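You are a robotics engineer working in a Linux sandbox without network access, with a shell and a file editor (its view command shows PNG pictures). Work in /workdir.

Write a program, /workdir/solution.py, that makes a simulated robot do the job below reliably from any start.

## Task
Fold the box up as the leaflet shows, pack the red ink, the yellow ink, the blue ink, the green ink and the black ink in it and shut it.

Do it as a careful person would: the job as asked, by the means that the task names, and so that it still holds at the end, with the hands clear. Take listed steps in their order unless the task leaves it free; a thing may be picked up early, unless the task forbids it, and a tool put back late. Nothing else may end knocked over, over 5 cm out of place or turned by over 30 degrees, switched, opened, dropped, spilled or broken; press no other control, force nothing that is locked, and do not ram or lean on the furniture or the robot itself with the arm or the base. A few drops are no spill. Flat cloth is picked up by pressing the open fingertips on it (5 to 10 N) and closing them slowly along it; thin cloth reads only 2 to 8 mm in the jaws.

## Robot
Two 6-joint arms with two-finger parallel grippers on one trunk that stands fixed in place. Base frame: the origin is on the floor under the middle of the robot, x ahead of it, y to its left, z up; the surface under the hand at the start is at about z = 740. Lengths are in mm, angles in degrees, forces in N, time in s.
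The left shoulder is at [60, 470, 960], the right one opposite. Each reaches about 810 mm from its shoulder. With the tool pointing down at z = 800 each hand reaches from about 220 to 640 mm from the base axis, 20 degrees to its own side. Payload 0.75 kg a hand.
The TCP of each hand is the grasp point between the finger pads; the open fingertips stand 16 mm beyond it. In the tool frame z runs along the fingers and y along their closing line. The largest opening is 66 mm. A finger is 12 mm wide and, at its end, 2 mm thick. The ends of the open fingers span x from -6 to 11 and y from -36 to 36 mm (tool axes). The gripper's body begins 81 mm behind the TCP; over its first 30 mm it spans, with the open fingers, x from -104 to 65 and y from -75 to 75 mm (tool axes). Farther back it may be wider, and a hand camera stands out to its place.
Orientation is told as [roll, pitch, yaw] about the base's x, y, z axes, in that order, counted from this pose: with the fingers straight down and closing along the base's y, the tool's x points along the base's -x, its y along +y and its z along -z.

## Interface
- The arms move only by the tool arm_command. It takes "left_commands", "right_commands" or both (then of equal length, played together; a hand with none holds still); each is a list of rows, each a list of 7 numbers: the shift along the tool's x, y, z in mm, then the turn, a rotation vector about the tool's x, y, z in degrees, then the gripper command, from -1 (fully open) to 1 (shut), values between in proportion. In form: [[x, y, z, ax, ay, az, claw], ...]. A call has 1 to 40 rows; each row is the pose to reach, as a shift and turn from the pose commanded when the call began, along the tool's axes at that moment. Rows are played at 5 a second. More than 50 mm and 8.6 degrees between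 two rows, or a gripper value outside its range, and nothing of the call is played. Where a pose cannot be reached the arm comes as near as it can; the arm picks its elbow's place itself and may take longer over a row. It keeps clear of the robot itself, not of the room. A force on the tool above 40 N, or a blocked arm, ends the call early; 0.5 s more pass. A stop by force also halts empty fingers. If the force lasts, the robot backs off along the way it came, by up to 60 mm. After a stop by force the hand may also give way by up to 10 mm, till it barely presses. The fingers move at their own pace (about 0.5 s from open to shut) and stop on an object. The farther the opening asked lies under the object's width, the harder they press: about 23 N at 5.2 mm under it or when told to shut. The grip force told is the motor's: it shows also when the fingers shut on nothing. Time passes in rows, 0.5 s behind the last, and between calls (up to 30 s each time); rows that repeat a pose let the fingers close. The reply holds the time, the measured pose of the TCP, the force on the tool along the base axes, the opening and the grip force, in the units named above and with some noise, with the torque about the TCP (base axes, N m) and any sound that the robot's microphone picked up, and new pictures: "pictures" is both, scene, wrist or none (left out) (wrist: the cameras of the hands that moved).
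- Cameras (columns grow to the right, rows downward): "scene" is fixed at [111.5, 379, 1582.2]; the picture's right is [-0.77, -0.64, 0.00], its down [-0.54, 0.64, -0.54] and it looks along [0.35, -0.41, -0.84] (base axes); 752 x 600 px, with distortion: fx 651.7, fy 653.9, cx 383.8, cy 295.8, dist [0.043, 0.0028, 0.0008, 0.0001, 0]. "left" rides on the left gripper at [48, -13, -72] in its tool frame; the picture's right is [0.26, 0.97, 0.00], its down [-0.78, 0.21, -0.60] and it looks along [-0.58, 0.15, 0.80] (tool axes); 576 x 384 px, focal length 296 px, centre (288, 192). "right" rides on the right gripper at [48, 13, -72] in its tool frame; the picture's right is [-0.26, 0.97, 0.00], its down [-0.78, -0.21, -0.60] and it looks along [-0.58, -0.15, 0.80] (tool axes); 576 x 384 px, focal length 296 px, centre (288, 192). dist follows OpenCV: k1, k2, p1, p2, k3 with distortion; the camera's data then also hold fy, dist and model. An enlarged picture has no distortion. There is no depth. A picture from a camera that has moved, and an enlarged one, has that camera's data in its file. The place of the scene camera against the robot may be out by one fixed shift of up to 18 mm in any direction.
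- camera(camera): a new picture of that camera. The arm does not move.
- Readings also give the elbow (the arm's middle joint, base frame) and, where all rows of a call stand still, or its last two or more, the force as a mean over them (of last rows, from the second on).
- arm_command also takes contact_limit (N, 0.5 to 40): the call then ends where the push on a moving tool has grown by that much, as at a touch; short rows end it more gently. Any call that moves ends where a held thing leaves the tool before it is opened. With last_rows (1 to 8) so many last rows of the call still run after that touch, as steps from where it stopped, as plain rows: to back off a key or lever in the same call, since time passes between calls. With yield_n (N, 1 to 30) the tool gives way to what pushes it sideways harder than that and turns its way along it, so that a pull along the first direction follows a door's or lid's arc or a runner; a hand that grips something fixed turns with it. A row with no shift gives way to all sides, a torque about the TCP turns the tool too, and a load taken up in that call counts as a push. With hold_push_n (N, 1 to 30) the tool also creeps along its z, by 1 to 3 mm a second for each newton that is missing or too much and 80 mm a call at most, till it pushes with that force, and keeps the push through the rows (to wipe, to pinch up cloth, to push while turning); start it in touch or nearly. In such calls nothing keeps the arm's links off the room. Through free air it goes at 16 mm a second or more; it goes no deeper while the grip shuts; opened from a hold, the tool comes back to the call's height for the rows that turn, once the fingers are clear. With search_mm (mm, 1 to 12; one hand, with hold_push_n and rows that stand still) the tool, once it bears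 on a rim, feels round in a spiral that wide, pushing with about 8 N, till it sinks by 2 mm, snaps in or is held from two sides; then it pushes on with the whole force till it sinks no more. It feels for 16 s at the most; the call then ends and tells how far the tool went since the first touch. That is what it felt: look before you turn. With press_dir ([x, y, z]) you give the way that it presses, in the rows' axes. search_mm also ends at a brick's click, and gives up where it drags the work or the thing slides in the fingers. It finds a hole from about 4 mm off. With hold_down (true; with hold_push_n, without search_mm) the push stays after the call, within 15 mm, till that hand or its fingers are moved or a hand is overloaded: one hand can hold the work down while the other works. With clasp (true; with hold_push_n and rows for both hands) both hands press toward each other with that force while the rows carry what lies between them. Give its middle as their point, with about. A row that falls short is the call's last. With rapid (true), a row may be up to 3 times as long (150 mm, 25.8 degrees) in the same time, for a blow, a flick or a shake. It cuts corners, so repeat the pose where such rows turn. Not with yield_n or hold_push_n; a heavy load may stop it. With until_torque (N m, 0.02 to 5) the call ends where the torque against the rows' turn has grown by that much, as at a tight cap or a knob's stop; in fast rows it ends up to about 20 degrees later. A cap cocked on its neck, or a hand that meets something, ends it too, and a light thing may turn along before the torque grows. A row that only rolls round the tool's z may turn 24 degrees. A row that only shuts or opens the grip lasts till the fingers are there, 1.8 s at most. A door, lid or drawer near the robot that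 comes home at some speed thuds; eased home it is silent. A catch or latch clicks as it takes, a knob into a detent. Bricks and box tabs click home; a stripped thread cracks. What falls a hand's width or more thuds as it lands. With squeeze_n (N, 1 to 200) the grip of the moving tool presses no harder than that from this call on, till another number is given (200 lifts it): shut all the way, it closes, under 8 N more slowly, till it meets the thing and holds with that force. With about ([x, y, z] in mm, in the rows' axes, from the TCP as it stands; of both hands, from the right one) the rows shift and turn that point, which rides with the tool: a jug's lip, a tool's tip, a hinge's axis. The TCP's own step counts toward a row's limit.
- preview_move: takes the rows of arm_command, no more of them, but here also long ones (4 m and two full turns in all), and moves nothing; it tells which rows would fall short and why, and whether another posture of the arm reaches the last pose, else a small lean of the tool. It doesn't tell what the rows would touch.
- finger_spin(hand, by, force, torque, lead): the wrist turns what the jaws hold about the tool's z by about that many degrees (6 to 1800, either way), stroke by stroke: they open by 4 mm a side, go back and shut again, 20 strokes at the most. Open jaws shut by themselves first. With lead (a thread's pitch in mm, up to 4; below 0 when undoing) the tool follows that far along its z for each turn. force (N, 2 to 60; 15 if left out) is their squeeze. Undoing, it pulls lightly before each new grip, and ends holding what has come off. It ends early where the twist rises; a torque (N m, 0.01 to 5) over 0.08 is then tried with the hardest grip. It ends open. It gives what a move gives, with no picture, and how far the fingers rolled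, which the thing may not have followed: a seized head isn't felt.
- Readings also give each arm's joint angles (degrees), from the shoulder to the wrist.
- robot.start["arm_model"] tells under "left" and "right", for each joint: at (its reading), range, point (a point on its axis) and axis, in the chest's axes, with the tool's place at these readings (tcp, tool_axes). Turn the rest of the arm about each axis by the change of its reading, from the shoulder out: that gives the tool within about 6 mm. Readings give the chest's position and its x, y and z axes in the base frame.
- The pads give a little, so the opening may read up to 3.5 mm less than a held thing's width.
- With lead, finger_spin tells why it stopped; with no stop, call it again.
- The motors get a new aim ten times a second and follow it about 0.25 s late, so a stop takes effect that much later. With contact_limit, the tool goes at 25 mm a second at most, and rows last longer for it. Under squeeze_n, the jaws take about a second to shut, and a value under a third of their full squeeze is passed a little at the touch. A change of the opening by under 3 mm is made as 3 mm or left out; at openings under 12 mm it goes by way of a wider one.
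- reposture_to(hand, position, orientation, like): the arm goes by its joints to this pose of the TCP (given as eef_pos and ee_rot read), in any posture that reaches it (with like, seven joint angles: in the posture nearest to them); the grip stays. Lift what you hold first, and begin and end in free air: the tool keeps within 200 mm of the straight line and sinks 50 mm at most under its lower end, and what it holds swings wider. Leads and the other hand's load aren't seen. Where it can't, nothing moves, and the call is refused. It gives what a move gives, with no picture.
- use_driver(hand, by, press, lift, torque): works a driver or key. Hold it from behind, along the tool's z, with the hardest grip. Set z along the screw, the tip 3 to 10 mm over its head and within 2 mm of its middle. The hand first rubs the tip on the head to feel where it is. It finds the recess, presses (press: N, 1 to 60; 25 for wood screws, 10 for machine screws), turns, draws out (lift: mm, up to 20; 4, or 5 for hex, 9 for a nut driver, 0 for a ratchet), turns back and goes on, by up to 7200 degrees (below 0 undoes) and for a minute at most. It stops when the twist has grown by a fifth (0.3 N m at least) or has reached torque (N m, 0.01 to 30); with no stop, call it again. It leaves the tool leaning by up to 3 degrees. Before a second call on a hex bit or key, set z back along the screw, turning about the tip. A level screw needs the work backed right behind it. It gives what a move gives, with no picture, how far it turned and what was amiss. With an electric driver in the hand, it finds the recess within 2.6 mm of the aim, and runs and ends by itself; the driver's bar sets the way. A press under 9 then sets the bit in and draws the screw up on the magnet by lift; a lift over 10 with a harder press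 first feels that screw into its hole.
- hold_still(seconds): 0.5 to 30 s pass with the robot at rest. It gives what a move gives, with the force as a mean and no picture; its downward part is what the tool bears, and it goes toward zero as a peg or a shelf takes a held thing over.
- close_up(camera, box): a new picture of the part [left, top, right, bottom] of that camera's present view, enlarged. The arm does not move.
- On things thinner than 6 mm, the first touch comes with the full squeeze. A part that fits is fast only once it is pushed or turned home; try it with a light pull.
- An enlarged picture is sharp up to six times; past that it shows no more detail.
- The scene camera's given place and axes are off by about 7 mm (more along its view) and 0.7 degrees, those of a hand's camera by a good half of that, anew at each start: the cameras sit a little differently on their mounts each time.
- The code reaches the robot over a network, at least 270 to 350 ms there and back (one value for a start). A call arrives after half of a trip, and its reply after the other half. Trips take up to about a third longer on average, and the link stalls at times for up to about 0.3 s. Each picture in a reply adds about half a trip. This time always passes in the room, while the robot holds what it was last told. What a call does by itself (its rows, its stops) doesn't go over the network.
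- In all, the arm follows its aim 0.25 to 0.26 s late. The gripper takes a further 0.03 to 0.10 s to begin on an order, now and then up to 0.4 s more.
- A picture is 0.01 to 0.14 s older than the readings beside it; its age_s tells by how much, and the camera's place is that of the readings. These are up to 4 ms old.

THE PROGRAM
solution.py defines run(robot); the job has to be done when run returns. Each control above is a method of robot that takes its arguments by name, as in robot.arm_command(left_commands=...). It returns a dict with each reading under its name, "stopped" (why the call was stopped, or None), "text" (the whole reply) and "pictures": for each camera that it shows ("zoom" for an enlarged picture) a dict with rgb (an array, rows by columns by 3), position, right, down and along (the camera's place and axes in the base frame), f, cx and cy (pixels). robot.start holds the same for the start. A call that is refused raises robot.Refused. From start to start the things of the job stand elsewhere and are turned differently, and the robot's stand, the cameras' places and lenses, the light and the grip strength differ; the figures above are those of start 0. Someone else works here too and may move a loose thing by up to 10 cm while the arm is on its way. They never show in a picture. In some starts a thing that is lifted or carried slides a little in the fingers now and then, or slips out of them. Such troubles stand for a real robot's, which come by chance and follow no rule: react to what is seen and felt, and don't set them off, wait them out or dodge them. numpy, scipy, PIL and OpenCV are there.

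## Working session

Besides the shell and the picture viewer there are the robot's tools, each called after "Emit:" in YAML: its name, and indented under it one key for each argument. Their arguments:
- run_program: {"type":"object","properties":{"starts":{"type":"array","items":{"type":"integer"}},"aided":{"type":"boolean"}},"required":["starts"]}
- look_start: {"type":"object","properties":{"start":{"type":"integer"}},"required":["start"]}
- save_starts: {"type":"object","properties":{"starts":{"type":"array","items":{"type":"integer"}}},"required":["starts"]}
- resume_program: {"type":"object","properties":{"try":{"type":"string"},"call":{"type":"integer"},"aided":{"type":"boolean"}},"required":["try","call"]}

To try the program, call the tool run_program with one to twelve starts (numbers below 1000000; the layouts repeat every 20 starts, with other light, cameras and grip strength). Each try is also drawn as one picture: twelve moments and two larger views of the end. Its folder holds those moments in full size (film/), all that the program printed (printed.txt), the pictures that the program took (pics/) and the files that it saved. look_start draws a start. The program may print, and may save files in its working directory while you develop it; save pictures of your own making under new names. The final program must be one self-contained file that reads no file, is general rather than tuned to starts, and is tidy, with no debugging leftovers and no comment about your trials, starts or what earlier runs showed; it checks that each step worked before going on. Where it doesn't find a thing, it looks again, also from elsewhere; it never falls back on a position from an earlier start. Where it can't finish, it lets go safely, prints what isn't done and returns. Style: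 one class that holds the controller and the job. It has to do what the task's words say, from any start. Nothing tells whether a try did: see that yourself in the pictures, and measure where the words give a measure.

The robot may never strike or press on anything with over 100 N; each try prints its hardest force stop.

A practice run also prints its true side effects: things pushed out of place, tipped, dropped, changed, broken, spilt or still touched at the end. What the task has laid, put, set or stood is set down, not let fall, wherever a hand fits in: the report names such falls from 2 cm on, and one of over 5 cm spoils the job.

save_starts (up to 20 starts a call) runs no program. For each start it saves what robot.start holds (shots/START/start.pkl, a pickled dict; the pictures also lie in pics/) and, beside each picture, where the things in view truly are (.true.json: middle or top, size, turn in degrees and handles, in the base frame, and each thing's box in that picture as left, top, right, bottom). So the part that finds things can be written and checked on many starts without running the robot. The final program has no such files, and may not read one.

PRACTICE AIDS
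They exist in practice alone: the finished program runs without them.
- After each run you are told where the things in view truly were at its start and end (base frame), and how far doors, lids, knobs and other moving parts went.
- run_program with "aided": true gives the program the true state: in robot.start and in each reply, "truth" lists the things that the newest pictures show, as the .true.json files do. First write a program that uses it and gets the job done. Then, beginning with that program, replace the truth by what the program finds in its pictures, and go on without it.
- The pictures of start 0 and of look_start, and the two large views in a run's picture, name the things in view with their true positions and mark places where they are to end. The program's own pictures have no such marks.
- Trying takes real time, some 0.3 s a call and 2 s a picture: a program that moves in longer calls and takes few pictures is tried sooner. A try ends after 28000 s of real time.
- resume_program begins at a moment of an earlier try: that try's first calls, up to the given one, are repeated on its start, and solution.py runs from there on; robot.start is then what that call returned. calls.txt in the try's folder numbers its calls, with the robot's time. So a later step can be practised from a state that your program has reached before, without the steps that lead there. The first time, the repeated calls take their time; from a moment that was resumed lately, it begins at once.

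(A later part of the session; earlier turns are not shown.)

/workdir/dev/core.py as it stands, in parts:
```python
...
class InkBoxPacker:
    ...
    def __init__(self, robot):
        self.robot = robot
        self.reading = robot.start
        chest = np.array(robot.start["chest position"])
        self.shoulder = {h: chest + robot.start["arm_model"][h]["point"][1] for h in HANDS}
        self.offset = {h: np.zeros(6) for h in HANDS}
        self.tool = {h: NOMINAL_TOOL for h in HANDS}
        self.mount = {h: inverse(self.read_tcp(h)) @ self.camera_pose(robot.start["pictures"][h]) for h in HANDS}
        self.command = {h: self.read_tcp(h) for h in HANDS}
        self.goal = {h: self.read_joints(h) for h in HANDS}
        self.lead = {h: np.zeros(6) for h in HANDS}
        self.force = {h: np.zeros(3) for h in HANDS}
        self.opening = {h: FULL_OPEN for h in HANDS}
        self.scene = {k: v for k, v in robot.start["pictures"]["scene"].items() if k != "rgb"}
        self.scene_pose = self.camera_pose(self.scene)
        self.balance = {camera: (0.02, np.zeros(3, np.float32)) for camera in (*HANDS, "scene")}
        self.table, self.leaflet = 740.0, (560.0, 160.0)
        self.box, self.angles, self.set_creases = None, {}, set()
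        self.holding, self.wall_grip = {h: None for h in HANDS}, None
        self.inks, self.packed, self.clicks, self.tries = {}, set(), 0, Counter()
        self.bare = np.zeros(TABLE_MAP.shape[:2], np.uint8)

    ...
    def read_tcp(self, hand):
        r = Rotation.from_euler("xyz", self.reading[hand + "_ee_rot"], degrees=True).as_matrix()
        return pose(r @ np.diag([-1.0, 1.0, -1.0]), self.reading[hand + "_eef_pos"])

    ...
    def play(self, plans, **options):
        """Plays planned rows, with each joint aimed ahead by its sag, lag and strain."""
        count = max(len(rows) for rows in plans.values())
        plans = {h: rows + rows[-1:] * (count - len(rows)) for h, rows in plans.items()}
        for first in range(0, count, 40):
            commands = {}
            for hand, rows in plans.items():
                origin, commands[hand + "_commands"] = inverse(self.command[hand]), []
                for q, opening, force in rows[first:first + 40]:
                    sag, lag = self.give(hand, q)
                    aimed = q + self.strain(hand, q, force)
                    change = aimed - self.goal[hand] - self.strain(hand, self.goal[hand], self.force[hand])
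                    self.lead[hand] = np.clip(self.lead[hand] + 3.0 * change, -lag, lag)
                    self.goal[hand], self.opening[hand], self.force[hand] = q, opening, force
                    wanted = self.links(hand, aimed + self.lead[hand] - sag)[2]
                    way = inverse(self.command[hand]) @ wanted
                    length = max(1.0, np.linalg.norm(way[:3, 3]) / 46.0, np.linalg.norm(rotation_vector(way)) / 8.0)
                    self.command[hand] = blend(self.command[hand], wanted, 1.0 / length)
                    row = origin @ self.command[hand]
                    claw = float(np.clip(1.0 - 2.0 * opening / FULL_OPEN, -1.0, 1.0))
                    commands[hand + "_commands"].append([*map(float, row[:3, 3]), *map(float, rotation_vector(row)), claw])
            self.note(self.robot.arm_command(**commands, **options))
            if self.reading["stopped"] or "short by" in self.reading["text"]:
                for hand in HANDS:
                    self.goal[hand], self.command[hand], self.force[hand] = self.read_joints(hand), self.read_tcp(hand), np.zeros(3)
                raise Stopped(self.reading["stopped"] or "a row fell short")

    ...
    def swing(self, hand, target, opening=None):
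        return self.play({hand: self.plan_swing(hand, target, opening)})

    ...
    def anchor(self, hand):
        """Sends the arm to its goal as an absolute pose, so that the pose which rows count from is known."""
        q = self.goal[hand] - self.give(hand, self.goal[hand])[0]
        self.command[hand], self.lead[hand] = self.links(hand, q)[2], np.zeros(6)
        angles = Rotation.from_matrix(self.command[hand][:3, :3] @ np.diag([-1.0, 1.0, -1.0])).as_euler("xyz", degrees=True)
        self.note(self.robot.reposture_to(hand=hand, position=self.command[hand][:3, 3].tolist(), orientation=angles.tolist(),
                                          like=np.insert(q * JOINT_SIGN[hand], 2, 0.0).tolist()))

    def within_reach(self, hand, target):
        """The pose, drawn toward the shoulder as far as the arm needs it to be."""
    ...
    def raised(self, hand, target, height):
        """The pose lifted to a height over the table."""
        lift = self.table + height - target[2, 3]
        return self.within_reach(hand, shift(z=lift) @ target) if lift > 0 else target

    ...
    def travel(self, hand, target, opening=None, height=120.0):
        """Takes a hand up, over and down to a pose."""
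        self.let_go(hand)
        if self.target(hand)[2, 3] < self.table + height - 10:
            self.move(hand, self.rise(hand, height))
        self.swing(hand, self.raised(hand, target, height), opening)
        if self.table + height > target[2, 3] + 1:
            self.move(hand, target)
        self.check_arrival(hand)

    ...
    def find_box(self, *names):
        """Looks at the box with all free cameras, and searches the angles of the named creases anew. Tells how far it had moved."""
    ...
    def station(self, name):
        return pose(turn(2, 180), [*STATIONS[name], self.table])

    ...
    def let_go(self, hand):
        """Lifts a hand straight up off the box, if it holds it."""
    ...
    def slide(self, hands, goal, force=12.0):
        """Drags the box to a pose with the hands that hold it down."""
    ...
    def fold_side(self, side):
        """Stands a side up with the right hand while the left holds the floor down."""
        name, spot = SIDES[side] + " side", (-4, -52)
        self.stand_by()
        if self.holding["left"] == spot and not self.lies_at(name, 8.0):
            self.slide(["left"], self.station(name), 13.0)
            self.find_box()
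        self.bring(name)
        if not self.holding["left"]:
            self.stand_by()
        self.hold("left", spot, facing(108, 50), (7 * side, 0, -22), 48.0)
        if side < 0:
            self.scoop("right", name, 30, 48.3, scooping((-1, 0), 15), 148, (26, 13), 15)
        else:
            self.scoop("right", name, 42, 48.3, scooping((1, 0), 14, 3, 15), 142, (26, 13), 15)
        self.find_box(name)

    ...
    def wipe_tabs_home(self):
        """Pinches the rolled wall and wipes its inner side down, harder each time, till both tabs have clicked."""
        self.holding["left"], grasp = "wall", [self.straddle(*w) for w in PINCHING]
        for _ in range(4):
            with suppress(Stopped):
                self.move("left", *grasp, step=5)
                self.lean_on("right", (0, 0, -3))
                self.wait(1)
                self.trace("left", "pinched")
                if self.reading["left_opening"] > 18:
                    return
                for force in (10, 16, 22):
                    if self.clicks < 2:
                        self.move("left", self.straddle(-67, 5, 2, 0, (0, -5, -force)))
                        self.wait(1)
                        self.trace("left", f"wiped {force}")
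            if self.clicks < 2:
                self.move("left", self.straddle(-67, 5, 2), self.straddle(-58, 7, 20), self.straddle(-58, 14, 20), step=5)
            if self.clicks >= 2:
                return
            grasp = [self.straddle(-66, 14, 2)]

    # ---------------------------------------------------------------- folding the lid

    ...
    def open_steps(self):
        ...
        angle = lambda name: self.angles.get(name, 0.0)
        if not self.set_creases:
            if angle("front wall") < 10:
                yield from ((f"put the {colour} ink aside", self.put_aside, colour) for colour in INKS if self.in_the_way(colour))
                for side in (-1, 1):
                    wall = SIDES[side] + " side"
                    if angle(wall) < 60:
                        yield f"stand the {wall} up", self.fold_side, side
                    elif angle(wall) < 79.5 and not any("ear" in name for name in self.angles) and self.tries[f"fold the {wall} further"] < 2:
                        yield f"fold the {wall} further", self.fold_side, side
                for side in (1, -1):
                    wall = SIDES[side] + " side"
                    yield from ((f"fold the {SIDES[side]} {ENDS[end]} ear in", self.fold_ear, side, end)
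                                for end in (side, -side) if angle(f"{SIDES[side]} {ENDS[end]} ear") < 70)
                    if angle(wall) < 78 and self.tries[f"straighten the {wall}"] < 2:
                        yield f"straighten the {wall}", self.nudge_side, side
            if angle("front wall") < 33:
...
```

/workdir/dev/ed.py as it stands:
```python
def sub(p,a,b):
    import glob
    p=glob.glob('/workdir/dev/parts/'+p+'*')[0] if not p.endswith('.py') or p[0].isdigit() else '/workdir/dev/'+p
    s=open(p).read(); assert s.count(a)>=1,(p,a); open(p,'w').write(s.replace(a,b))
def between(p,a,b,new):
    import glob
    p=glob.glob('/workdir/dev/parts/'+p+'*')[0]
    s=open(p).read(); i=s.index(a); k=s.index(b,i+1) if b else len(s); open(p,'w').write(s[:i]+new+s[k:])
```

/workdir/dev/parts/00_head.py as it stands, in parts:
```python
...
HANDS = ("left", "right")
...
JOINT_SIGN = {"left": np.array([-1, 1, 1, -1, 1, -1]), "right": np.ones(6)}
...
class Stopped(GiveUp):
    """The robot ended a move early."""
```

```bash
cd /workdir/dev; cp -r parts parts_v8; cat > /tmp/e.py <<'EOF'
from ed import *
sub('90','not any("ear" in name for name in self.angles)','not any(name.endswith(" ear") for name in self.angles)')
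sub('60','''            self.slide(["left"], self.station(name), 13.0)
            self.find_box()
''','''            self.slide(["left"], self.station(name), 13.0)
            self.let_go("left")
            self.find_box()
''')
sub('10','''                raise Stopped(self.reading["stopped"] or "a row fell short")''','''                self.adrift = set(HANDS)
                raise Stopped(self.reading["stopped"] or "a row fell short")''')
sub('10','''                                          like=np.insert(q * JOINT_SIGN[hand], 2, 0.0).tolist()))
''','''                                          like=np.insert(q * JOINT_SIGN[hand], 2, 0.0).tolist()))
        self.adrift.discard(hand)
''')
sub('10','''        self.swing(hand, self.raised(hand, target, height), opening)
''','''        if hand in self.adrift:
            self.anchor(hand)
        self.swing(hand, self.raised(hand, target, height), opening)
''')
sub('00','''        self.command = {h: self.read_tcp(h) for h in HANDS}
''','''        self.command, self.adrift = {h: self.read_tcp(h) for h in HANDS}, set()
''')
sub('60','''            if self.clicks >= 2:
                return
            grasp''','''            if self.clicks >= 2:
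                return
            if "left" in self.adrift:
                self.anchor("left")
            grasp''')
EOF
python /tmp/e.py; cat harness.py; cat parts/05_blank* parts/40_track*
```

```text
import pickle, traceback, time, os
np.set_printoptions(precision=1, suppress=True, linewidth=250)
NAMES = {'box front wall': 'front wall', 'box wall top': 'wall top', 'box inner wall': 'inner wall', 'box back wall': 'back wall', 'box lid': 'lid', 'box lid flap': 'flap'}
for a, b in (('right', 'near'), ('left', 'far')):
    NAMES.update({f'box {a} side': f'{b} side', f'box {a} front ear': f'{b} front ear', f'box {a} back ear': f'{b} back ear', f'box {a} lid wing': f'{b} wing'})
SHORT = {n: ''.join(w[0] for w in n.split()) for n in CREASES}; SHORT.update({'lid': 'lid', 'flap': 'flap', 'near wing': 'nW', 'far wing': 'fW'})
class Spy:
    def __init__(s, robot, n0=0):
        s._r = robot; s.start = robot.start; s.Refused = robot.Refused; s.n = n0; s.log = []; s.fits = []; s.truth = {}; s.tag = ''; s.job = None; s.shown = {}; s.npic = 0
        s.note('start', {}, robot.start)
    def note(s, name, kw, r):
        for t in r.get('truth', []) or []: s.truth[t['name']] = dict(t, n=s.n)
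        if name != 'start':
            for c, p in (r.get('pictures') or {}).items(): p['index'] = s.npic; p['n'] = s.n; s.npic += 1
        e = {k: v for k, v in r.items() if k != 'text'}; e['pictures'] = {c: {k: v for k, v in p.items() if k != 'rgb'} for c, p in (r.get('pictures') or {}).items()}
        extra = [l[:110] for l in r['text'].split('\n') if l and not l.startswith(('time_s', 'left_', 'right_', 'chest', 'left joints', 'right joints')) and 'times; it has' not in l and not l.startswith('stops so far')]
        if extra and name not in ('start', 'camera', 'close_up'): print('   !', s.n, extra)
        e.update(tag=s.tag, call=name, n=s.n, extra=extra)
        j = s.job
        if j is not None: e.update(state=pickle.dumps({k: v for k, v in j.__dict__.items() if k not in ('robot', 'bare', 'reading', 'scene') and not callable(v)}))
        s.log.append(e)
    def __getattr__(s, name):
        f = getattr(s._r, name)
        def call(**kw):
            r = f(**kw); s.n += 1; s.note(name, kw, r); return r
        return call
class Dev(InkBoxPacker):
    dry = False; fix = np.eye(4)
    def ck(s, name=None):
        if s.dry: return
        d = {k: v for k, v in s.__dict__.items() if k != 'robot' and not callable(v)}; d['reading'] = {k: v for k, v in s.reading.items() if k != 'pictures'}
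        d['bare'] = np.packbits(s.bare)
        pickle.dump((s.robot.n, d, s.robot.truth), open(f'ck_{name or s.robot.n}.pkl', 'wb'))
    def begin(s, what):
        s.robot.tag = what; s.ck(); print('==', s.robot.n, 't%.0f' % s.reading['time_s'], what)
        s.robot.troubles = getattr(s.robot.job, '_tr', 0) + (what == 'find the box again'); s._tr = s.robot.troubles
        if STOP and what.startswith(STOP) or s._tr > MAXTR or s.reading['time_s'] > MAXT: raise KeyboardInterrupt
    def vary(s, *options):
        v = options[int(abs(s.shoulder['left'][0] * 1000) + sum(p[0] for p in s.inks.values()) / 3) % len(options)]; print('   vary', v); return v
    def log(s, *a):
        print('  ', s.robot.n, *a)
    def true_box(s):
        b = s.robot.truth['box']; return s.fix @ pose(turn(2, b['yaw']), [*b['centre'][:2], 740])
    def true_angles(s): return {NAMES[k]: t['now'] for k, t in s.robot.truth.items() if k in NAMES}
    def ang(s):
        out = []
        for n, a in s.true_angles().items():
            if abs(a - s.robot.shown.get(n, 0)) >= 2.5: out.append(f"{SHORT[n]}={a:.0f}"); s.robot.shown[n] = a
        return ' '.join(out)
    def trace(s, hand, note, frame=np.eye(4), attitude=np.eye(4)):
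        if s.dry: return
        aided = 'box' in s.robot.truth
        B = s.true_box() if aided else s.box; W = inverse(frame) @ inverse(B) @ s.where(hand) @ inverse(attitude); d = inverse(s.box) @ B
        print('  ', s.robot.n, note, W[:3, 3].round().astype(int), 'F', ((B @ frame)[:3, :3].T @ s.reading[hand + '_force']).round().astype(int), s.ang(), 'd(%.0f %.0f %.0f)' % (d[0, 3], d[1, 3], yaw_of(d)),
              'op%.0f/%.0f' % (s.reading[hand + '_opening'], s.reading[hand + '_finger_force']) if s.opening[hand] < 65 else '')
    def fit_box(s, views, box, angles, creases):
        out = InkBoxPacker.fit_box(s, views, box, angles, creases)
        if not getattr(s, 'noted', False):
            s.robot.fits.append(dict(n=s.robot.n, tag=s.robot.tag, views=[{k: v for k, v in w.items() if k not in ('rgb', 'level', 'clues')} for w in views], box=box, angles=dict(angles), creases=creases,
                set_creases=set(s.set_creases), out=out, truth=(s.true_box(), s.true_angles()) if 'box' in s.robot.truth else None))
        s.noted = True
        return out
    def log_box(s, box, angles, share, names):
        s.noted = False; text = ' '.join(f"{SHORT[n]}:{angles.get(n, 0):.0f}" for n in names); bad = False
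        if 'box' in s.robot.truth:
            d = inverse(s.true_box()) @ box; A = s.true_angles(); bad = np.linalg.norm(d[:2, 3]) > 5 or abs(yaw_of(d)) > 2.5
            wrong = {n: angles.get(n, 0) - a for n, a in A.items() if abs(angles.get(n, 0) - a) > (5 if n in names or n == 'back wall' else 10)}
            bad |= any(abs(e) > 12 for e in wrong.values())
            text += ' e(%.0f %.0f %.0f) ' % (d[0, 3], d[1, 3], yaw_of(d)) + ' '.join(f"{SHORT[n]}{e:+.0f}" for n, e in wrong.items()) + ' | ' + s.ang() + (' tilt %d' % s.robot.truth['box']['tilt'] if s.robot.truth['box']['tilt'] else '')
        print('  ', s.robot.n, 'VISION' if bad else 'see', 'q%.2f' % share, '(%.0f %.0f %.0f)' % (box[0, 3], box[1, 3], yaw_of(box) % 360), text)
    def calibrate(s):
        InkBoxPacker.calibrate(s); s.noted = False
        if 'box' in s.robot.truth: s.fix = shift(*(s.box[:3, 3] - s.true_box()[:3, 3])); print('fix', s.fix[:3, 3], 'yaw %.1f' % yaw_of(inverse(s.true_box()) @ s.box))
    def note_inks(s, views):
        seen = InkBoxPacker.note_inks(s, views); T = s.robot.truth
        print('  ', s.robot.n, 'inks', ' '.join(c + str(s.inks[c][:2].round().astype(int)) + ('e%.0f' % np.linalg.norm((s.inks[c] - apply(s.fix, T[c + ' ink']['centre']))[:2]) if c + ' ink' in T else '') for c in INKS if c in seen))
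        return seen
def revive(robot, blob):
    n, d, truth = pickle.loads(blob)
    spy = Spy(robot, n); job = Dev.__new__(Dev); job.__dict__.update(d); job.robot = spy; spy.truth = dict(truth, **spy.truth)
    job.tries = Counter()
    job.bare = np.unpackbits(job.bare)[:TABLE_MAP[..., 0].size].reshape(TABLE_MAP.shape[:2])
    return job
def run(robot):
    job = revive(robot, RESUME) if RESUME else Dev(Spy(robot))
    job.robot.job = job; job._tr = 0
    try: experiment(job)
    except KeyboardInterrupt: pass
    except Exception: print(traceback.format_exc()[-1500:])
    finally:
        pickle.dump((job.robot.log, job.robot.fits), open('log.pkl', 'wb')); job.ck('end'); print('END t%.0f' % job.reading['time_s'], job.robot.n)
STOP = None; MAXTR = 7; MAXT = 2600
def experiment(s):
    if RESUME: s.work = s.carry_on
    s.run()


# The blank, lying flat. Origin: under the middle of its floor; y runs from the front to the lid.
HALF_OUTLINE = np.array([
    (0, -173.2), (33, -173.2), (34.8, -176.2), (66.3, -176.2), (68, -173.2), (86, -173.2), (89, -126.4), (89, -120.8),
    (93, -120.8), (93, -75.5), (92, -71.5), (92, -69), (95, -69), (95, -128.7), (127.8, -128.7), (138, -109), (138, -69),
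    (139.8, -69), (139.8, 69), (138, 69), (138, 104.5), (128, 124.3), (95, 124.3), (95, 69), (91.5, 69), (91.5, 120.9),
    (87.6, 120.9), (87.6, 127), (95, 128.5), (105.5, 136), (117, 150.5), (127.3, 171), (127.3, 232), (87.6, 247),
    (87.6, 254.5), (82.5, 254.5), (70.7, 293.9)])
OUTLINE = np.vstack([HALF_OUTLINE, (HALF_OUTLINE * [-1, 1])[:0:-1]])
SLOTS = [np.array([(a, -63.6), (b, -63.6), (b, -68.2), (a, -68.2)]) for a, b in ((32, 69), (-69, -32))]


def edge_points(polygons, spacing, shortest=8.0):
    """Points along the polygons' sides, on the card's upper face, and the outward normals there."""
    points, normals = [], []
    for polygon in polygons:
        for a, b in zip(polygon, np.roll(polygon, -1, 0)):
            length = np.linalg.norm(b - a)
            if length >= shortest:
                way = (b - a) / length
                for s in np.linspace(2.5, length - 2.5, max(2, int(length / spacing))):
                    points.append([*(a + way * s), CARD])
                    normals.append([way[1], -way[0], 0.0])
    return np.array(points), np.array(normals)


def mirrored(half):
    return np.vstack([half, (np.array(half) * [-1, 1])[::-1]])


def side_panels(name, s):
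    flip = lambda points: (np.array(points, float) * [s, 1])[::s]
    return {
        f"{name} side": ("floor", (91.5 * s, 0), (s, 0), flip([(91.5, -69), (139.8, -69), (139.8, 69), (91.5, 69)])),
        f"{name} front ear": (f"{name} side", (116 * s, -68), (0, -1), flip([(95, -68), (95, -128.7), (127.8, -128.7), (138, -109), (138, -68)])),
        f"{name} back ear": (f"{name} side", (116 * s, 68), (0, 1), flip([(95, 68), (138, 68), (138, 104.5), (128, 124.3), (95, 124.3)])),
        f"{name} wing": ("lid", (86.7 * s, 200), (s, 0), flip([(86.7, 127), (95, 128.5), (105.5, 136), (117, 150.5), (127.3, 171), (127.3, 232), (86.7, 247)])),
    }


# Each panel: its parent, a point on its crease, the way it extends from there, and its outline.
PANELS = {
    "floor": (None, (0, 0), (1, 0), mirrored([(91.5, -71.5), (91.5, 71.5)])),
    "front wall": ("floor", (0, -71.5), (0, -1), mirrored([(93, -119.6), (93, -71.5)])),
    "wall top": ("front wall", (0, -119.6), (0, -1), mirrored([(89, -126.4), (89, -119.6)])),
    "inner wall": ("wall top", (0, -126.4), (0, -1), mirrored([(33, -173.2), (34.8, -176.2), (66.3, -176.2), (68, -173.2), (86, -173.2), (89, -126.4)])),
    "back wall": ("floor", (0, 71.5), (0, 1), mirrored([(91.5, 71.5), (91.5, 119.5)])),
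    "lid": ("back wall", (0, 119.5), (0, 1), mirrored([(86.7, 119.5), (86.7, 253)])),
    "flap": ("lid", (0, 253), (0, 1), mirrored([(82.9, 253), (70.7, 293.9)])),
    **side_panels("near", 1), **side_panels("far", -1)}


def panel_poses(angles):
    """Where each panel lies in the box's frame, for the creases' angles (0 where none is given)."""
    poses = {"floor": np.eye(4)}
    for name, (parent, point, way, _) in PANELS.items():
        if parent:
            poses[name] = poses[parent] @ hinge([*point, CARD / 2], np.cross([*way, 0], UP), angles.get(name, 0.0))
    return poses


def panel_map():
    """The flat blank at one pixel to the millimetre, with each panel's number."""
    image = np.full((2 * MAP_CENTRE, 2 * MAP_CENTRE), -1, np.int16)
    for number, (_, _, _, outline) in enumerate(PANELS.values()):
        cv2.fillPoly(image, [np.round(outline + MAP_CENTRE).astype(np.int32)], number)
    return image


def panel_edges():
    """Points on all panels' edges, their outward normals, their panels and the creases they lie on (else 0)."""
    rows = []
    for number, (name, (_, _, _, outline)) in enumerate(PANELS.items()):
        points, normals = edge_points([outline] + SLOTS * (name == "floor"), 4.0, 4.5)
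        points[:, 2], crease = CARD / 2, np.zeros(len(points), int)
        for other, (child, (parent, point, way, shape)) in enumerate(PANELS.items()):
            if parent and name in (parent, child):
                along = np.array([way[1], way[0]])
                crease[(np.abs((points[:, :2] - point) @ way) < 1.5) & (points[:, :2] @ along > (shape @ along).min())
                       & (points[:, :2] @ along < (shape @ along).max())] = other
        rows.append((points, normals, np.full(len(points), number), crease))
    return [np.concatenate(column) for column in zip(*rows)]


def moved_by(name):
    """The creases that a panel hangs on."""
    return [name] + moved_by(PANELS[name][0]) if PANELS[name][0] else []


MAP_CENTRE = 300
PANEL_MAP = panel_map()
EDGE_POINTS, EDGE_NORMALS, EDGE_PANELS, EDGE_CREASES = panel_edges()
CREASES = list(PANELS)[1:]
RANGES = {"back wall": (0, 98), "lid": (-11, 100), "front wall": (0, 98)}
HANGS_ON = np.array([[crease in moved_by(name) for crease in CREASES] for name in PANELS])
SIDES, ENDS = {1: "near", -1: "far"}, {1: "back", -1: "front"}
# The angles of the tray's creases once the tabs are in their slots.
LOCKED = {"front wall": 90.0, "wall top": 82.0, "inner wall": 98.0, "near side": 89.0, "far side": 89.0, "near front ear": 90.0, "far front ear": 90.0}

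# The left hand's ways in bending and rolling the front wall: these creases' angles, its lean, opening and push,
# its gap to the card, and how far along the inner wall it bears.
ROLL = ("front wall", "wall top", "inner wall")
BENDING = ((54, 3, 2, 42, 16, 1, 4, 22), (60, 11, 7, 40, 16, 6, 3, 20), (60, 26, 10, 38, 16, 8, 3, 19), (60, 42, 12, 36, 16, 8, 3, 19),
           (60, 60, 14, 34, 16, 8, 2, 19))
ROLLING = ((56, 40, 7, 30, 38, 1, 3), (64, 52, 10, 28, 42, 2, 3), (68, 66, 12, 25, 48, 4, 2), (73, 80, 13, 22, 54, 5, 1),
           (81, 90, 16, 18, 54, 5), (84, 94, 35, 12, 48, 6), (86, 94, 58, 6, 40, 6))
# And on from there till it pinches the wall: its inner fingertip's y and z, its opening, lean and force.
PINCHING = ((-44, 21, 40, 3, (0, -2, 0)), (-39, 14, 40, 0, (0, 2, -3)), (-39, 7, 40, 0, (0, 0, -1)), (-48, 7, 30, 0, (0, -3, 0)),
            (-56, 7, 19, 0, (0, -2, 0)), (-64, 7, 2))
# The pots' places in the box.
SEATS = ((42, 28), (-42, 28), (42, -26), (-42, -26), (0, 1))

    # ---------------------------------------------------------------- finding the box in any state of folding

    def visible_edges(self, view, box, angles):
        """The box's edge points that a camera sees: place, way out across the edge, panel, and whether card lies behind."""
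        poses = box @ np.array(list(panel_poses(angles).values()))
        use = np.array([True] + [abs(angles.get(name, 0.0)) > 30 for name in CREASES])[EDGE_CREASES]
        panel, eye = EDGE_PANELS[use], view["pose"][:3, 3]
        points = np.einsum("nij,nj->ni", poses[panel, :3, :3], EDGE_POINTS[use]) + poses[panel, :3, 3]
        normals, faces = np.einsum("nij,nj->ni", poses[panel, :3, :3], EDGE_NORMALS[use]), poses[panel, :3, 2]
        distance = np.linalg.norm(points - eye, axis=1, keepdims=True)
        out = np.cross(np.cross(faces, normals), (points - eye) / distance)
        slant = np.linalg.norm(out, axis=1, keepdims=True)
        out *= np.where((out * normals).sum(1, keepdims=True) < 0, -1, 1) / np.maximum(slant, 1e-6)
        points += faces * np.sign((out * faces).sum(1, keepdims=True)) * CARD / 2
        origins = np.einsum("pji,pj->pi", poses[:, :3, :3], eye - poses[:, :3, 3])[:, None]
        rays = ((points + out - eye) / distance) @ poses[:, :3, :3]
        lengths = (CARD / 2 - origins[..., 2]) / np.where(np.abs(rays[..., 2]) < 1e-6, 1e-6, rays[..., 2])
        cells = np.clip(origins[..., :2] + lengths[..., None] * rays[..., :2] + MAP_CENTRE + 0.5, 0, 2 * MAP_CENTRE - 1).astype(int)
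        hit = (PANEL_MAP[cells[..., 1], cells[..., 0]] == np.arange(len(poses))[:, None]) & (lengths > 0)
        nearest = np.where(hit, lengths, np.inf).min(0)
        keep = (nearest > distance[:, 0] - 4.0) & (slant[:, 0] > 0.3) & self.in_picture(view, *self.project(view, points))
        return points[keep], out[keep], panel[keep], np.isfinite(nearest[keep])

    def edge_profiles(self, view, edges, reach):
        """How much the picture looks like each edge at offsets of up to `reach` mm across it; NaN where the robot hides it."""
        points, out, _, inner = edges
        pixels = self.project(view, points)[0]
        steps = np.arange(-reach - 2.0, reach + 2.1, 0.5)
        probes = pixels[:, None] + (self.project(view, points + out)[0] - pixels)[:, None] * steps[:, None]
        card, light, hidden, table = np.moveaxis(self.lookup(view["clues"], probes), -1, 0)
        rim = (card[:, :-8] + card[:, 2:-6] - card[:, 6:-2] - card[:, 8:]) / 2
        fold = np.abs(light[:, 2:-6] - light[:, 6:-2]) / 0.3
        likeness = np.where(inner[:, None], np.maximum(rim, 0.8 * np.tanh(fold)), rim) - 0.5 * table[:, :-8]
        return steps[4:-4], np.where((hidden[:, :-8] + hidden[:, 8:] > 0.5) & (table[:, :-8] < 0.5), np.nan, likeness)

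    def support(self, views, box, angles, slack=2.0):
        """For each edge point in sight, its panel and how well the pictures show it (-0.5 to 1)."""
        panels, values = [], []
        for view in views:
            edges = self.visible_edges(view, box, angles)
            likeness = self.edge_profiles(view, edges, slack)[1].max(1)
            panels.append(edges[2][~np.isnan(likeness)])
            values.append(likeness[~np.isnan(likeness)])
        return np.concatenate(panels), np.concatenate(values)

    def search_pose(self, views, box, angles, span, swivel, step):
        """The place within `span` mm and `swivel` degrees at which the box's silhouette fits best."""
        shifts, turns = np.arange(-span, span + 0.1, step), np.arange(-swivel, swivel + 0.1, step / 3.0)
        grid = np.stack(np.meshgrid(shifts, shifts, 0.0), -1).reshape(-1, 3)
        scores = -0.01 * np.linalg.norm(grid, axis=1) - 0.03 * np.abs(turns)[:, None]
        for view in views:
            points, out, _, inner = self.visible_edges(view, box, angles)
            for way, sign in ((-0.8 * step, 1), (0.8 * step, -1)):
                probes = (points + way * out)[~inner][::max(2, int(step / 2))]
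                for row, angle in enumerate(turns if len(probes) else ()):
                    clues = self.lookup(view["clues"], self.project(view, apply(hinge(box[:3, 3], 2, angle), probes) + grid[:, None])[0])
                    scores[row] += sign * (clues[..., 0] - clues[..., 3]).sum(1)
        row, column = np.unravel_index(scores.argmax(), scores.shape)
        return shift(*grid[column]) @ hinge(box[:3, 3], 2, turns[row]) @ box

    def search_angle(self, views, box, angles, name, low, high):
        """The angle of one crease at which the pictures show the box best."""
        options = np.arange(low, high, 2.0 if name in ("back wall", "lid", "front wall") else 4.0)
        scores = [(self.support(views, box, {**angles, name: a}, 2.5)[1] - 0.3).sum() - 0.03 * abs(a - angles.get(name, 0.0)) for a in options]
        return options[np.argmax(scores)]

    def refine(self, views, box, angles, reaches):
        """Fits the box's place and its creases to the edges nearby; each camera may be a little off."""
        start, first = box, np.array([angles.get(name, 0.0) for name in CREASES])
        spread = np.r_[8.0, 8.0, 3.0, np.where((first == 0) | [name in self.set_creases for name in CREASES], 0.05, 6.0), np.repeat([view.get("doubt", 1.5) for view in views], 3)]
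        x = np.zeros(len(spread))
        for reach in reaches:
            poses = panel_poses(angles)
            axes = np.array([(box @ poses[name])[:3, :3] @ np.cross([*PANELS[name][2], 0], UP) for name in CREASES])
            pivots = np.array([apply(box @ poses[name], [*PANELS[name][1], CARD / 2]) for name in CREASES])
            rows, errors, weights = [], [], []
            for number, view in enumerate(views):
                columns = slice(3 + len(CREASES) + 3 * number, 6 + len(CREASES) + 3 * number)
                view = dict(view, pose=shift(*x[columns]) @ view["pose"])
                points, out, panel, inner = edges = self.visible_edges(view, box, angles)
                steps, likeness = self.edge_profiles(view, edges, reach)
                likeness = np.nan_to_num(likeness) * np.exp(-0.5 * (steps / reach) ** 2)
                peak = np.maximum(likeness - 0.8 * likeness.max(1, keepdims=True), 0) * (np.abs(steps - steps[likeness.argmax(1)][:, None]) < 2)
                row = np.zeros((len(points), len(x)))
                row[:, :2], row[:, columns] = out[:, :2], -out
                row[:, 2] = np.radians(np.cross(points - box[:3, 3], out)[:, 2])
                row[:, 3:3 + len(CREASES)] = np.radians((np.cross(points[:, None] - pivots, out[:, None]) * axes).sum(2)) * HANGS_ON[panel]
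                rows.append(row)
                errors.append(peak @ steps / np.maximum(peak.sum(1), 1e-6))
                weights.append(np.clip(likeness.max(1) - 0.25, 0, 1) * np.where(inner, 0.15, 0.4))
            rows, errors, weights, change = np.vstack(rows), np.concatenate(errors), np.concatenate(weights), np.zeros(len(x))
            for _ in range(4):
                weighted = rows.T * (weights / (1 + ((errors - rows @ change) / (0.3 * reach + 0.3)) ** 2))
                change = np.linalg.solve(weighted @ rows + np.diag(spread**-2.0), weighted @ errors - x / spread**2)
            x += change
            box = shift(x[0], x[1]) @ hinge(start[:3, 3], 2, x[2]) @ start
            angles = {name: a + d for name, a, d in zip(CREASES, first, x[3:]) if a != 0}
        return box, angles

    def fit_box(self, views, box, angles, creases):
        """The box's place and angles, searching the given creases over their ranges; and the share of edges that agree."""
        box = self.search_pose(views, box, angles, 12.0, 5.0, 3.0)
        for name, (low, high) in creases.items():
            angles = {**angles, name: self.search_angle(views, box, angles, name, low, high)}
        box, angles = self.refine(views, box, angles, (6, 5, 4, 3, 3, 2, 2))
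        values = self.support(views, box, angles)[1]
        return box, angles, (values > 0.35).sum() / max(len(values), 100)

    def find_box(self, *names):
        """Looks at the box with all free cameras, and searches the angles of the named creases anew. Tells how far it had moved."""
        self.wait(0.5)
        corners = np.vstack([apply(panel, np.c_[PANELS[name][3], 0 * PANELS[name][3][:, 0]]) for name, panel in panel_poses(self.angles).items()])
        views = [self.hand_view(h) for h in HANDS if self.holding[h] is None and np.linalg.norm(self.target(h)[:3, 3] - self.box[:3, 3]) < 400]
        views.append(self.scene_view(apply(self.box, block(corners.min(0) - 20, corners.max(0) + 30, 500))))
        creases = {name: RANGES.get(name, (0, 120)) for name in names}
        box, angles, share = self.fit_box(views, self.box, self.angles, creases)
        if share < 0.75:
            loose = {name: RANGES.get(name, (0, 120)) for name in CREASES if name in angles and name not in self.set_creases}
            options = [(box, angles, share), self.fit_box(views, box, angles, {**loose, **creases})]
            if options[1][2] < 0.75:
                start = self.search_pose(views + [self.scene_view()], self.box, self.angles, 126, 45, 9)
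                options.append(self.fit_box(views, start, self.angles, creases))
            box, angles, share = max(options, key=lambda option: (self.support(views, *option[:2])[1] - 0.3).sum())
        self.log_box(box, angles, share, names)
        if share < 0.55:
            raise GiveUp("the box is not seen well enough")
        way, self.angles = inverse(self.box) @ box, angles
        self.place_box(box)
        return np.linalg.norm(way[:2, 3]) + 2.5 * abs(yaw_of(way))

    def place_box(self, box):
        """Notes a new pose of the box, and of the pots in it."""
        self.inks.update({colour: apply(box @ inverse(self.box), self.inks[colour]) for colour in self.packed})
        self.box = box

    def check_box(self):
        """Looks at the box just before a hand goes to it."""
        if self.find_box() > 25.0:
            raise GiveUp("the box has moved")Traceback (most recent call last):
  File "/tmp/e.py", line 1, in <module>
    from ed import *
ModuleNotFoundError: No module named 'ed'
```

```bash
cd /workdir/dev; cat parts/70_pack* parts/75_shut* parts/45_inks*
```

```text
    # ---------------------------------------------------------------- moving the inks

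    def pot_grips(self, hand, spot, tree, opening):
        """For each lean of the hand, the roomiest pose that holds a pot standing on `spot`, and its room."""
        shape, grips = hand_shape(opening), {}
        for lean in (0, 10, 20, 30, 35, 40, 45, 50):
            for swivel in range(-90, 91, 10):
                grip = shift(*spot + 7 * UP) @ facing(self.outward(hand, spot) + swivel, 90 - lean)
                if self.at_ease(hand, grip) and self.at_ease(hand, shift(z=65) @ grip) and not self.meets_leaflet(grip, shape):
                    room = clearance(tree, grip, shape, 10.0) - 0.02 * abs(swivel) - 0.06 * lean
                    if room > grips.get(lean, (-9,))[0]:
                        grips[lean] = room, grip
        return grips

    def plan_carry(self, colour, goal):
        """The room, the hand and the two poses that are best for taking a pot to a goal; None if no hand reaches both."""
        tree, options = self.obstacles(colour), []
        for hand in HANDS:
            take, put = self.pot_grips(hand, self.inks[colour], tree, 56.0), self.pot_grips(hand, goal, tree, 50.0)
            options += [(min(take[lean][0], put[lean][0]) - 3.0 * (hand == "right"), hand, take[lean][1], put[lean][1]) for lean in take if lean in put]
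        return max(options, key=lambda option: option[0], default=None)

    def has_pot(self, hand):
        return 30.0 < self.reading[hand + "_opening"] < 47.0

    def set_down(self, hand, put):
        self.move(hand, shift(z=18) @ put, step=14)
        self.move(hand, put, step=7)
        self.grip(hand, 50, 3)
        self.move(hand, shift(z=30) @ put, self.rise(hand, 75), step=14)

    def look_at_pot(self, hand, colour, grip):
        """Looks at a pot from above its grip, and from elsewhere if it is not seen there. Tells how far it was from its known place."""
        known, above = self.inks[colour], self.raised(hand, grip @ shift(z=-75), 75)
        self.travel(hand, above, FULL_OPEN, 95)
        self.wait(0.5)
        if colour not in self.note_inks([self.hand_view(hand)]):
            self.survey_inks([colour])
            self.park(OTHER[hand])
            self.travel(hand, above, FULL_OPEN)
        return np.linalg.norm(self.inks[colour] - known)

    def draw_out(self, colour):
        """Slides a pot that no hand can take toward the open table, with shut fingertips pressed on its top."""
        spot, tree, shape, options = self.inks[colour], self.obstacles(colour), hand_shape(0.0), []
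        way = max((60.0 * heading(a, 0) for a in (150, 135, 165, 120, 180, 105, 90)),
                  key=lambda way: min(tree.query(np.linspace(spot + way / 2, spot + way, 4))[0].min(), 2.0 * POT_RADIUS))
        for hand, swivel, dip in product(HANDS, range(-40, 41, 10), (60, 52, 45, 38)):
            touch = shift(*spot + (POT_HEIGHT + 2) * UP) @ facing(self.outward(hand, spot) + swivel, dip)
            if all(self.at_ease(hand, shift(*s) @ touch) for s in (0 * UP, 50 * UP, way)) and not self.meets_leaflet(touch, shape):
                options.append((clearance(tree, touch, shape, 20.0) + 0.1 * dip, hand, touch))
        if not options:
            raise OutOfReach(f"no hand reaches the {colour} ink")
        _, hand, touch = max(options, key=lambda option: option[0])
        self.park(OTHER[hand])
        if self.look_at_pot(hand, colour, touch) < 10.0:
            touch[:2, 3] = self.inks[colour][:2]
            self.grip(hand, 0)
            self.move(hand, shift(z=20) @ touch, step=12)
            self.move(hand, touch, Waypoint(touch, None, -7 * UP), Waypoint(shift(*way) @ touch, None, -7 * UP), shift(*way) @ touch, step=5)
            self.trace(hand, "drawn")
            self.inks[colour] = spot + way
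            self.look_at_pot(hand, colour, shift(*way) @ touch)

    def carrying_path(self, start, goal):
        """The fingertips' places from over one spot to over another: low over the table, and high from well before the box on."""
        places = np.linspace(start, goal, 25)
        x, y, _ = apply(inverse(self.box), places).T
        distance = np.hypot(np.maximum(np.abs(x) - 93, 0), np.maximum(-73 - y, 0))
        high = ramp(distance, POT_RADIUS + 70, POT_RADIUS + 30) * bool(self.angles)
        places[:, 2] = self.table + 7 + LOW_CARRY + (HIGH_CARRY - LOW_CARRY) * high
        return places

    def carry(self, colour, goal):
        """Takes a pot to a goal."""
        for _ in range(3):
            plan = self.plan_carry(colour, goal)
            if plan is None:
                self.draw_out(colour)
                continue
            _, hand, take, put = plan
            self.log("carry", colour, hand, round(plan[0], 1), take[:3, 3], put[:3, 3], take[:3, 2])
            self.park(OTHER[hand])
            if self.look_at_pot(hand, colour, take) < 10.0:
                break
        else:
            raise GiveUp(f"the {colour} ink is not where it was seen")
        take[:2, 3] = self.inks[colour][:2]
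        path = self.carrying_path(take[:3, 3], put[:3, 3])
        over_take, over_put = pose(take[:3, :3], path[0]), pose(put[:3, :3], path[-1])
        opening = FULL_OPEN if clearance(self.obstacles(colour), take, hand_shape(FULL_OPEN), 9.0) > 6.0 else 55.0
        self.move(hand, Waypoint(shift(z=12) @ over_take, opening), shift(z=30) @ take, take, step=12)
        self.grip(hand, 0, 5)
        self.trace(hand, "took")
        try:
            if not self.has_pot(hand):
                raise GiveUp(f"the {colour} ink was missed")
            self.move(hand, over_take, step=12)
            self.glide(hand, path[1:-1], over_put)
            self.check_arrival(hand)
            if not self.has_pot(hand):
                raise GiveUp(f"the {colour} ink has slipped")
            self.set_down(hand, put)
        except GiveUp:
            if self.has_pot(hand):
                self.move(hand, self.rise(hand, 7 + HIGH_CARRY), self.raised(hand, take, 7 + HIGH_CARRY), step=14)
                self.set_down(hand, take)
            raise
        self.inks[colour] = goal
        self.look_at_pot(hand, colour, put)

    def room_map(self):
        """For each place on the table map, how far a pot there would stand from where the box and the fingers must go."""
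        def distance(shapes):
            zone = np.ones(TABLE_MAP.shape[:2], np.uint8)
            for box, outline in shapes:
                cells = (apply(box, np.c_[outline, 0 * outline[:, 0]]) - TABLE_MAP[0, 0])[:, 1::-1] / MAP_STEP
                cv2.fillPoly(zone, [np.round(cells).astype(np.int32)], 0)
            return MAP_STEP * cv2.distanceTransform(zone, cv2.DIST_L2, 5) - POT_RADIUS

        outlines = {"near side": np.maximum(OUTLINE, [-112, -999]), "roll": PANELS["floor"][3], "lid": PANELS["floor"][3]}
        stations = [(self.station(name), outlines.get(name, OUTLINE)) for name in STATIONS]
        return np.minimum(distance(stations) - 24.0, distance([(blend(self.box, stations[0][0], s), OUTLINE) for s in np.linspace(0, 1, 9)]) - 3.0)

    def in_the_way(self, colour):
        """Whether a pot stands where the box is to be folded."""
        row, column = np.clip((self.inks[colour] - TABLE_MAP[0, 0])[:2] / MAP_STEP, 0, np.array(self.bare.shape) - 1).astype(int)
        return self.room_map()[row, column] < 0

    def put_aside(self, colour):
        """Moves a pot to a bare place on the table, out of the way."""
        free = (cv2.distanceTransform(self.bare, cv2.DIST_L2, 5) * MAP_STEP > POT_RADIUS + 9) & (self.room_map() > 6)
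        places = TABLE_MAP[free & (TABLE_MAP[..., 0] > 240) & (TABLE_MAP[..., 0] < 590) & (TABLE_MAP[..., 1] > 0)] + self.table * UP
        spacing = cKDTree([spot for other, spot in self.inks.items() if other != colour]).query(places)[0]
        cost = np.linalg.norm(places - self.inks[colour], axis=1) + 0.3 * np.abs(places[:, 1] - 110) + 8.0 * np.maximum(72 - spacing, 0)
        cost[spacing < 50] = np.inf
        while np.isfinite(cost).any():
            place = places[cost.argmin()]
            if self.plan_carry(colour, place):
                return self.carry(colour, place)
            cost[np.linalg.norm(places - place, axis=1) < 40] = np.inf
        self.draw_out(colour)

    def seat(self, colour):
        """The place in the box nearest to a pot's own at which it clears the pots that are in."""
        own = np.array([*SEATS[INKS.index(colour)], CARD])
        places = block((-56, -34, CARD), (56, 40, CARD), 2.0)
        cost = np.linalg.norm(places - own, axis=1)
        for other in self.packed:
            cost += 4.0 * np.maximum(2 * POT_RADIUS + 6 - np.linalg.norm(apply(self.box, places) - self.inks[other], axis=1), 0)
        return apply(self.box, places[cost.argmin()])

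    def pack(self, colour):
        """Puts a pot on its seat in the box."""
        if self.holding["left"] or not self.lies_at("lid", 25.0):
            self.park("right")
            self.hold_tray()
            self.let_go("left")
            self.travel("left", self.box @ shift(0, -70, 130) @ facing(90, 65), FULL_OPEN)
            self.find_box()
        self.carry(colour, self.seat(colour))
        self.find_box()
        miss = np.linalg.norm(self.inks[colour] - self.seat(colour))
        self.log("packed", colour, miss)
        if self.in_box(self.inks[colour]) and miss < (12.0 if len(self.packed) < 4 else 20.0):
            self.packed.add(colour)

    # ---------------------------------------------------------------- shutting

    def behind_lid(self, wall, lid, gap=0.0, push=0.0, stance=None):
        """A waypoint with the right hand's upper fingertip behind the lid; a stance gives its distance from the crease, its dip and opening."""
        radius, dip, opening = stance or [np.interp(wall + lid, [42, 96, 154], row) for row in ((116, 75, 48), (22, 35, 47), (36, 60, 64))]
        panel = panel_poses({"back wall": wall, "lid": lid})["lid"]
        tip = apply(panel, [0, 119.5 + radius, -gap - 1.0])
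        return self.at(shift(*tip) @ facing(270, dip, 90) @ shift(y=-opening / 2), opening, push * panel[:3, 2])

    def in_front(self, y, z, push=0.0):
        """A waypoint with the left hand's fingertips side by side, pointing at the box's front."""
        return self.at(shift(0, y, z) @ facing(90, 36, 0), 50.0, (0, push, 0))

    def lid_slope(self):
        """How far the lid has turned from lying flat on the table; 180 is shut."""
        return self.angles.get("back wall", 0.0) + self.angles.get("lid", 0.0)

    def set_ajar(self):
        """Pushes the back wall upright and the lid most of the way over with the right hand, while the left backs the box."""
        wall, lid = self.angles["back wall"], min(self.angles["lid"], 56.0)
        stance = (25, 35, 36) if lid > 25 else None
        start = self.behind_lid(wall, lid, 25 if stance else 16, stance=stance or (170, 22, 36))
        self.travel("left", self.in_front(-115, 60).pose, 50.0)
        self.park("right")
        self.travel("right", start.pose, start.opening)
        self.check_box()
        if self.lid_slope() < 150:
            self.move("left", self.in_front(-88, 38), self.in_front(-76.5, 38), step=10)
        self.move("right", self.behind_lid(wall, lid, 10, 0, stance), self.behind_lid(min(wall + 6, 88), lid, 0, 0, stance), step=12)
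        upright = max(lid, 8.0)
        self.move("right", *[self.behind_lid(*w, 0, 0, stance) for w in np.linspace((min(wall + 12, 88), lid), (88, upright), 8)], step=16)
        self.trace("right", "up")
        self.move("right", *[self.behind_lid(88, a, 0, 3) for a in np.linspace(upright, 65, 6)[1:]], step=8)
        self.trace("right", "ajar")
        self.angles.update({"back wall": 87.0, "lid": max(self.lid_slope() - 87.0, 63.0)})

    def tuck_flap(self):
        """Bends the flap of the ajar lid in with the left hand and follows it down behind the front wall."""
        def on_flap(lid, flap, gap=0.0, push=0.0):
            _, y, z = apply(panel_poses({"back wall": 87.0, "lid": lid, "flap": flap})["flap"], [0, 284.0, -gap - 2.0])
            return self.in_front(y, max(z, 57.0), push)

        lid, flap = self.lid_slope() - 87.0, np.clip(self.angles["flap"], 50, 80)
        self.move("left", self.in_front(-105, 55), self.in_front(-110, 90), on_flap(lid, flap, 16), on_flap(lid, flap, 2), step=14)
        self.trace("left", "at flap")
        self.move("left", on_flap(lid + 1, 90, 0, 4), on_flap(lid + 3, 112, 0, 5), step=4)
        self.trace("left", "bent")
        for y, z, lower in ((-53, 68, 70), (-57, 55, 79)):
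            z = min(z, self.target("left")[2, 3] - self.table)
            self.play({"left": self.plan("left", [self.in_front(y, z, 4)], 4), "right": self.plan("right", [self.behind_lid(88, lower, 0, 3)], 4)})
            self.trace("left", f"tuck {lower}")
        height = self.where("left")[2, 3] - self.table
        self.move("left", self.in_front(-105, 88), step=10)
        self.trace("left", "off")
        if height > 65.0:
            raise GiveUp("the flap does not go in")

    def shut(self):
        """Sets the lid ajar, tucks its flap in and presses it down."""
        if not self.lies_at("lid", 35.0) and self.lid_slope() < 125:
            self.hold_tray()
        tucked = self.lid_slope() > 160
        self.set_ajar()
        if not tucked:
            self.find_box()
            self.tuck_flap()
        self.move("right", self.behind_lid(88, 90, 0, 9), step=4)
        self.trace("right", "down")
        self.wait(5)
        self.move("right", *[self.behind_lid(88, 90, gap, 0, (48, 47, FULL_OPEN)) for gap in (0, 0, 15)], self.rise("right", 140))
        self.move("left", self.in_front(-130, 130))
        self.wait(3)
        self.angles.update({"back wall": 88.0, "lid": 92.0, "flap": 88.0})
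        self.find_box("lid")
        if self.lid_slope() < 160:
            self.wait(5)
            self.angles.update({"back wall": 52.0, "lid": 52.0, "flap": 60.0})
            self.find_box("back wall", "lid")

    # ---------------------------------------------------------------- finding the inks

    def from_above(self, view, image, height):
        """An image of a view laid out on the table map, for things at this height over the table."""
        pixels, depth = self.project(view, TABLE_MAP + (self.table + height) * UP)
        return self.lookup(image, np.where(self.in_picture(view, pixels, depth)[..., None], pixels, -9.0))

    @staticmethod
    def ink_colours(view):
        """For each ink, how much each pixel has its colour."""
        red, green, blue = np.moveaxis(view["level"], -1, 0)
        return {"red": ramp(red - green, 0.3, 0.55),
                "yellow": ramp(np.minimum(red, green) - blue, 0.33, 0.65) * ramp(green - red, -0.3, -0.22) * ramp(green, 4.5, 4.8),
                "blue": ramp(blue - np.maximum(red, green), 0.15, 0.3),
                "green": ramp(np.minimum(green - red - 0.15, green - blue), 0.12, 0.25),
                "black": ramp(green, 4.75, 4.25) * ramp(red - green, -0.1, -0.04) * ramp(np.ptp(view["level"], axis=2), 0.5, 0.38)}

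    def spot_inks(self, view):
        """The pots that a view shows, as a pale label on a coloured disc: how far each is from the camera, and its place."""
        pale = view["level"].min(2)
        above, found = self.from_above(view, pale, POT_HEIGHT), {}
        x, y = MAP_STEP * np.mgrid[-14:15, -14:15]
        radius, angles, contrasts = np.hypot(x, y), np.radians(np.arange(0, 180, 15)), []
        mean = lambda image, kernel: cv2.filter2D(image, -1, kernel / kernel.sum())
        for angle in angles:
            across = x * np.cos(angle) + y * np.sin(angle)
            flanks = [mean(above, (side * across > 7) & (radius < 17)) for side in (-1, 1)]
            contrasts.append(mean(above, (np.abs(across) < 4) & (radius < 15)) - np.maximum(*flanks))
        around = mean(self.from_above(view, view["clues"][..., 0] + view["clues"][..., 3], POT_HEIGHT), (radius > 22) & (radius < 28))
        for colour, mask in self.ink_colours(view).items():
            disc = self.from_above(view, mask, POT_HEIGHT)
            score = mean(disc, radius < 18) - 0.5 * mean(disc, (radius > 22) & (radius < 28))
            score *= np.sqrt(np.clip(np.max(contrasts, 0), 0, 1)) * (0.2 + around)
            for _ in range(4):
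                row, column = np.unravel_index(score.argmax(), score.shape)
                if score[row, column] < 0.06:
                    break
                spot = self.fit_pot(view, pale, mask, TABLE_MAP[row, column], angles[np.argmax([c[row, column] for c in contrasts])])
                if spot is not None:
                    found[colour] = np.linalg.norm(spot - view["pose"][:3, 3]), spot
                    break
                score[max(row - 8, 0):row + 9, max(column - 8, 0):column + 9] = 0
        return found

    def fit_pot(self, view, pale, mask, spot, angle):
        """The middle of a pot's foot from the label and the disc on its top, or None if no pot is there."""
        spot = np.r_[spot[:2], self.table + CARD * self.in_box(spot)]
        top = np.stack([*np.mgrid[-25:26, -25:26], np.full((51, 51), POT_HEIGHT)], -1)
        radius, blur = np.hypot(top[..., 0], top[..., 1]), 0.4 + np.linalg.norm(spot - view["pose"][:3, 3]) / view["f"]
        label = ramp(np.abs(top[..., 0]) - 5.0, blur, -blur) * ramp(np.abs(top[..., 1]) - 15.2, blur, -blur)
        disc, image = ramp(radius - 19.5, blur, -blur) * (1 - label), np.dstack([np.exp(pale), mask])

        def likeness(x):
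            seen = self.lookup(image, self.project(view, spot + [x[0], x[1], 0] + top @ turn(2, x[2]).T)[0])
            return correlation(seen[radius < 18, 0], label[radius < 18]), correlation(seen[radius < 25, 1], disc[radius < 25])

        start = np.array([0.0, 0.0, np.degrees(angle)])
        fit = minimize(lambda x: -sum(likeness(x)), start, method="Nelder-Mead",
                       options=dict(initial_simplex=np.vstack([start, start + np.diag([2, 2, 6])]), xatol=0.2, fatol=0.003))
        return spot + [*fit.x[:2], 0] if likeness(fit.x)[0] > 0.8 and -fit.fun > 1.56 else None

    def look_from(self, hand, x, y, azimuth):
        """A picture of the table from a hand high above it."""
        self.park(OTHER[hand])
        self.travel(hand, pose(None, [x, y, self.table + 230.0]) @ facing(azimuth, 70), FULL_OPEN)
        self.wait(0.5)
        return self.hand_view(hand)

    def find_leaflet(self):
        """Notes how far away the foot of the leaflet stands, and how far it reaches to the left."""
        for lookout in TABLE_LOOKOUTS:
            view = self.look_from(*lookout)
            red, green, blue = np.moveaxis(self.from_above(view, view["level"], 0.0), -1, 0)
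            _, _, hidden, table = np.moveaxis(self.from_above(view, view["clues"], 0.0) > 0.5, -1, 0)
            paper = (green > np.median(green[table]) + 0.2) & (red - green > -0.06) & (blue - green > -0.16)
            foot = cv2.morphologyEx((table[:-8] & paper[6:-2] & paper[8:]).astype(np.uint8), cv2.MORPH_OPEN, np.ones((1, 9)))
            row = np.argmax(foot.sum(1) * (TABLE_MAP[:-8, 0, 0] > 480))
            if foot[row].sum() * MAP_STEP > 80:
                middle = int(np.median(np.nonzero(foot[row])[0]))
                beside = np.convolve((paper | hidden)[row + 5:row + 15, middle:].any(0), np.ones(7), "same") == 0
                self.leaflet = TABLE_MAP[row + 3, middle + np.r_[beside[:-1], True].argmax(), :2]
                return

    def in_box(self, spot):
        x, y, _ = apply(inverse(self.box), spot)
        return abs(x) < 80 and abs(y) < 58

    def note_inks(self, views):
        """Takes each pot's place from the nearest view that shows it, notes where the table is bare, and tells which pots were seen."""
        sightings = {}
        for view in views:
            self.bare |= cv2.morphologyEx((self.from_above(view, view["clues"], 0.0)[..., 3] > 0.5).astype(np.uint8), cv2.MORPH_CLOSE, np.ones((9, 9)))
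            for colour, sighting in self.spot_inks(view).items():
                sightings.setdefault(colour, []).append(sighting)
        self.inks.update({colour: min(seen, key=lambda sighting: sighting[0])[1] for colour, seen in sightings.items()})
        return set(sightings)

    def survey_inks(self, wanted=INKS):
        """Looks for the pots with the scene camera and from above, from one place after another till all are seen."""
        seen = self.note_inks([self.scene_view()])
        for lookout in TABLE_LOOKOUTS:
            seen |= self.note_inks([self.look_from(*lookout), self.scene_view()])
            if seen >= set(wanted):
                return
        raise GiveUp(f"the {' and the '.join(sorted(set(wanted) - seen))} ink cannot be found")
```

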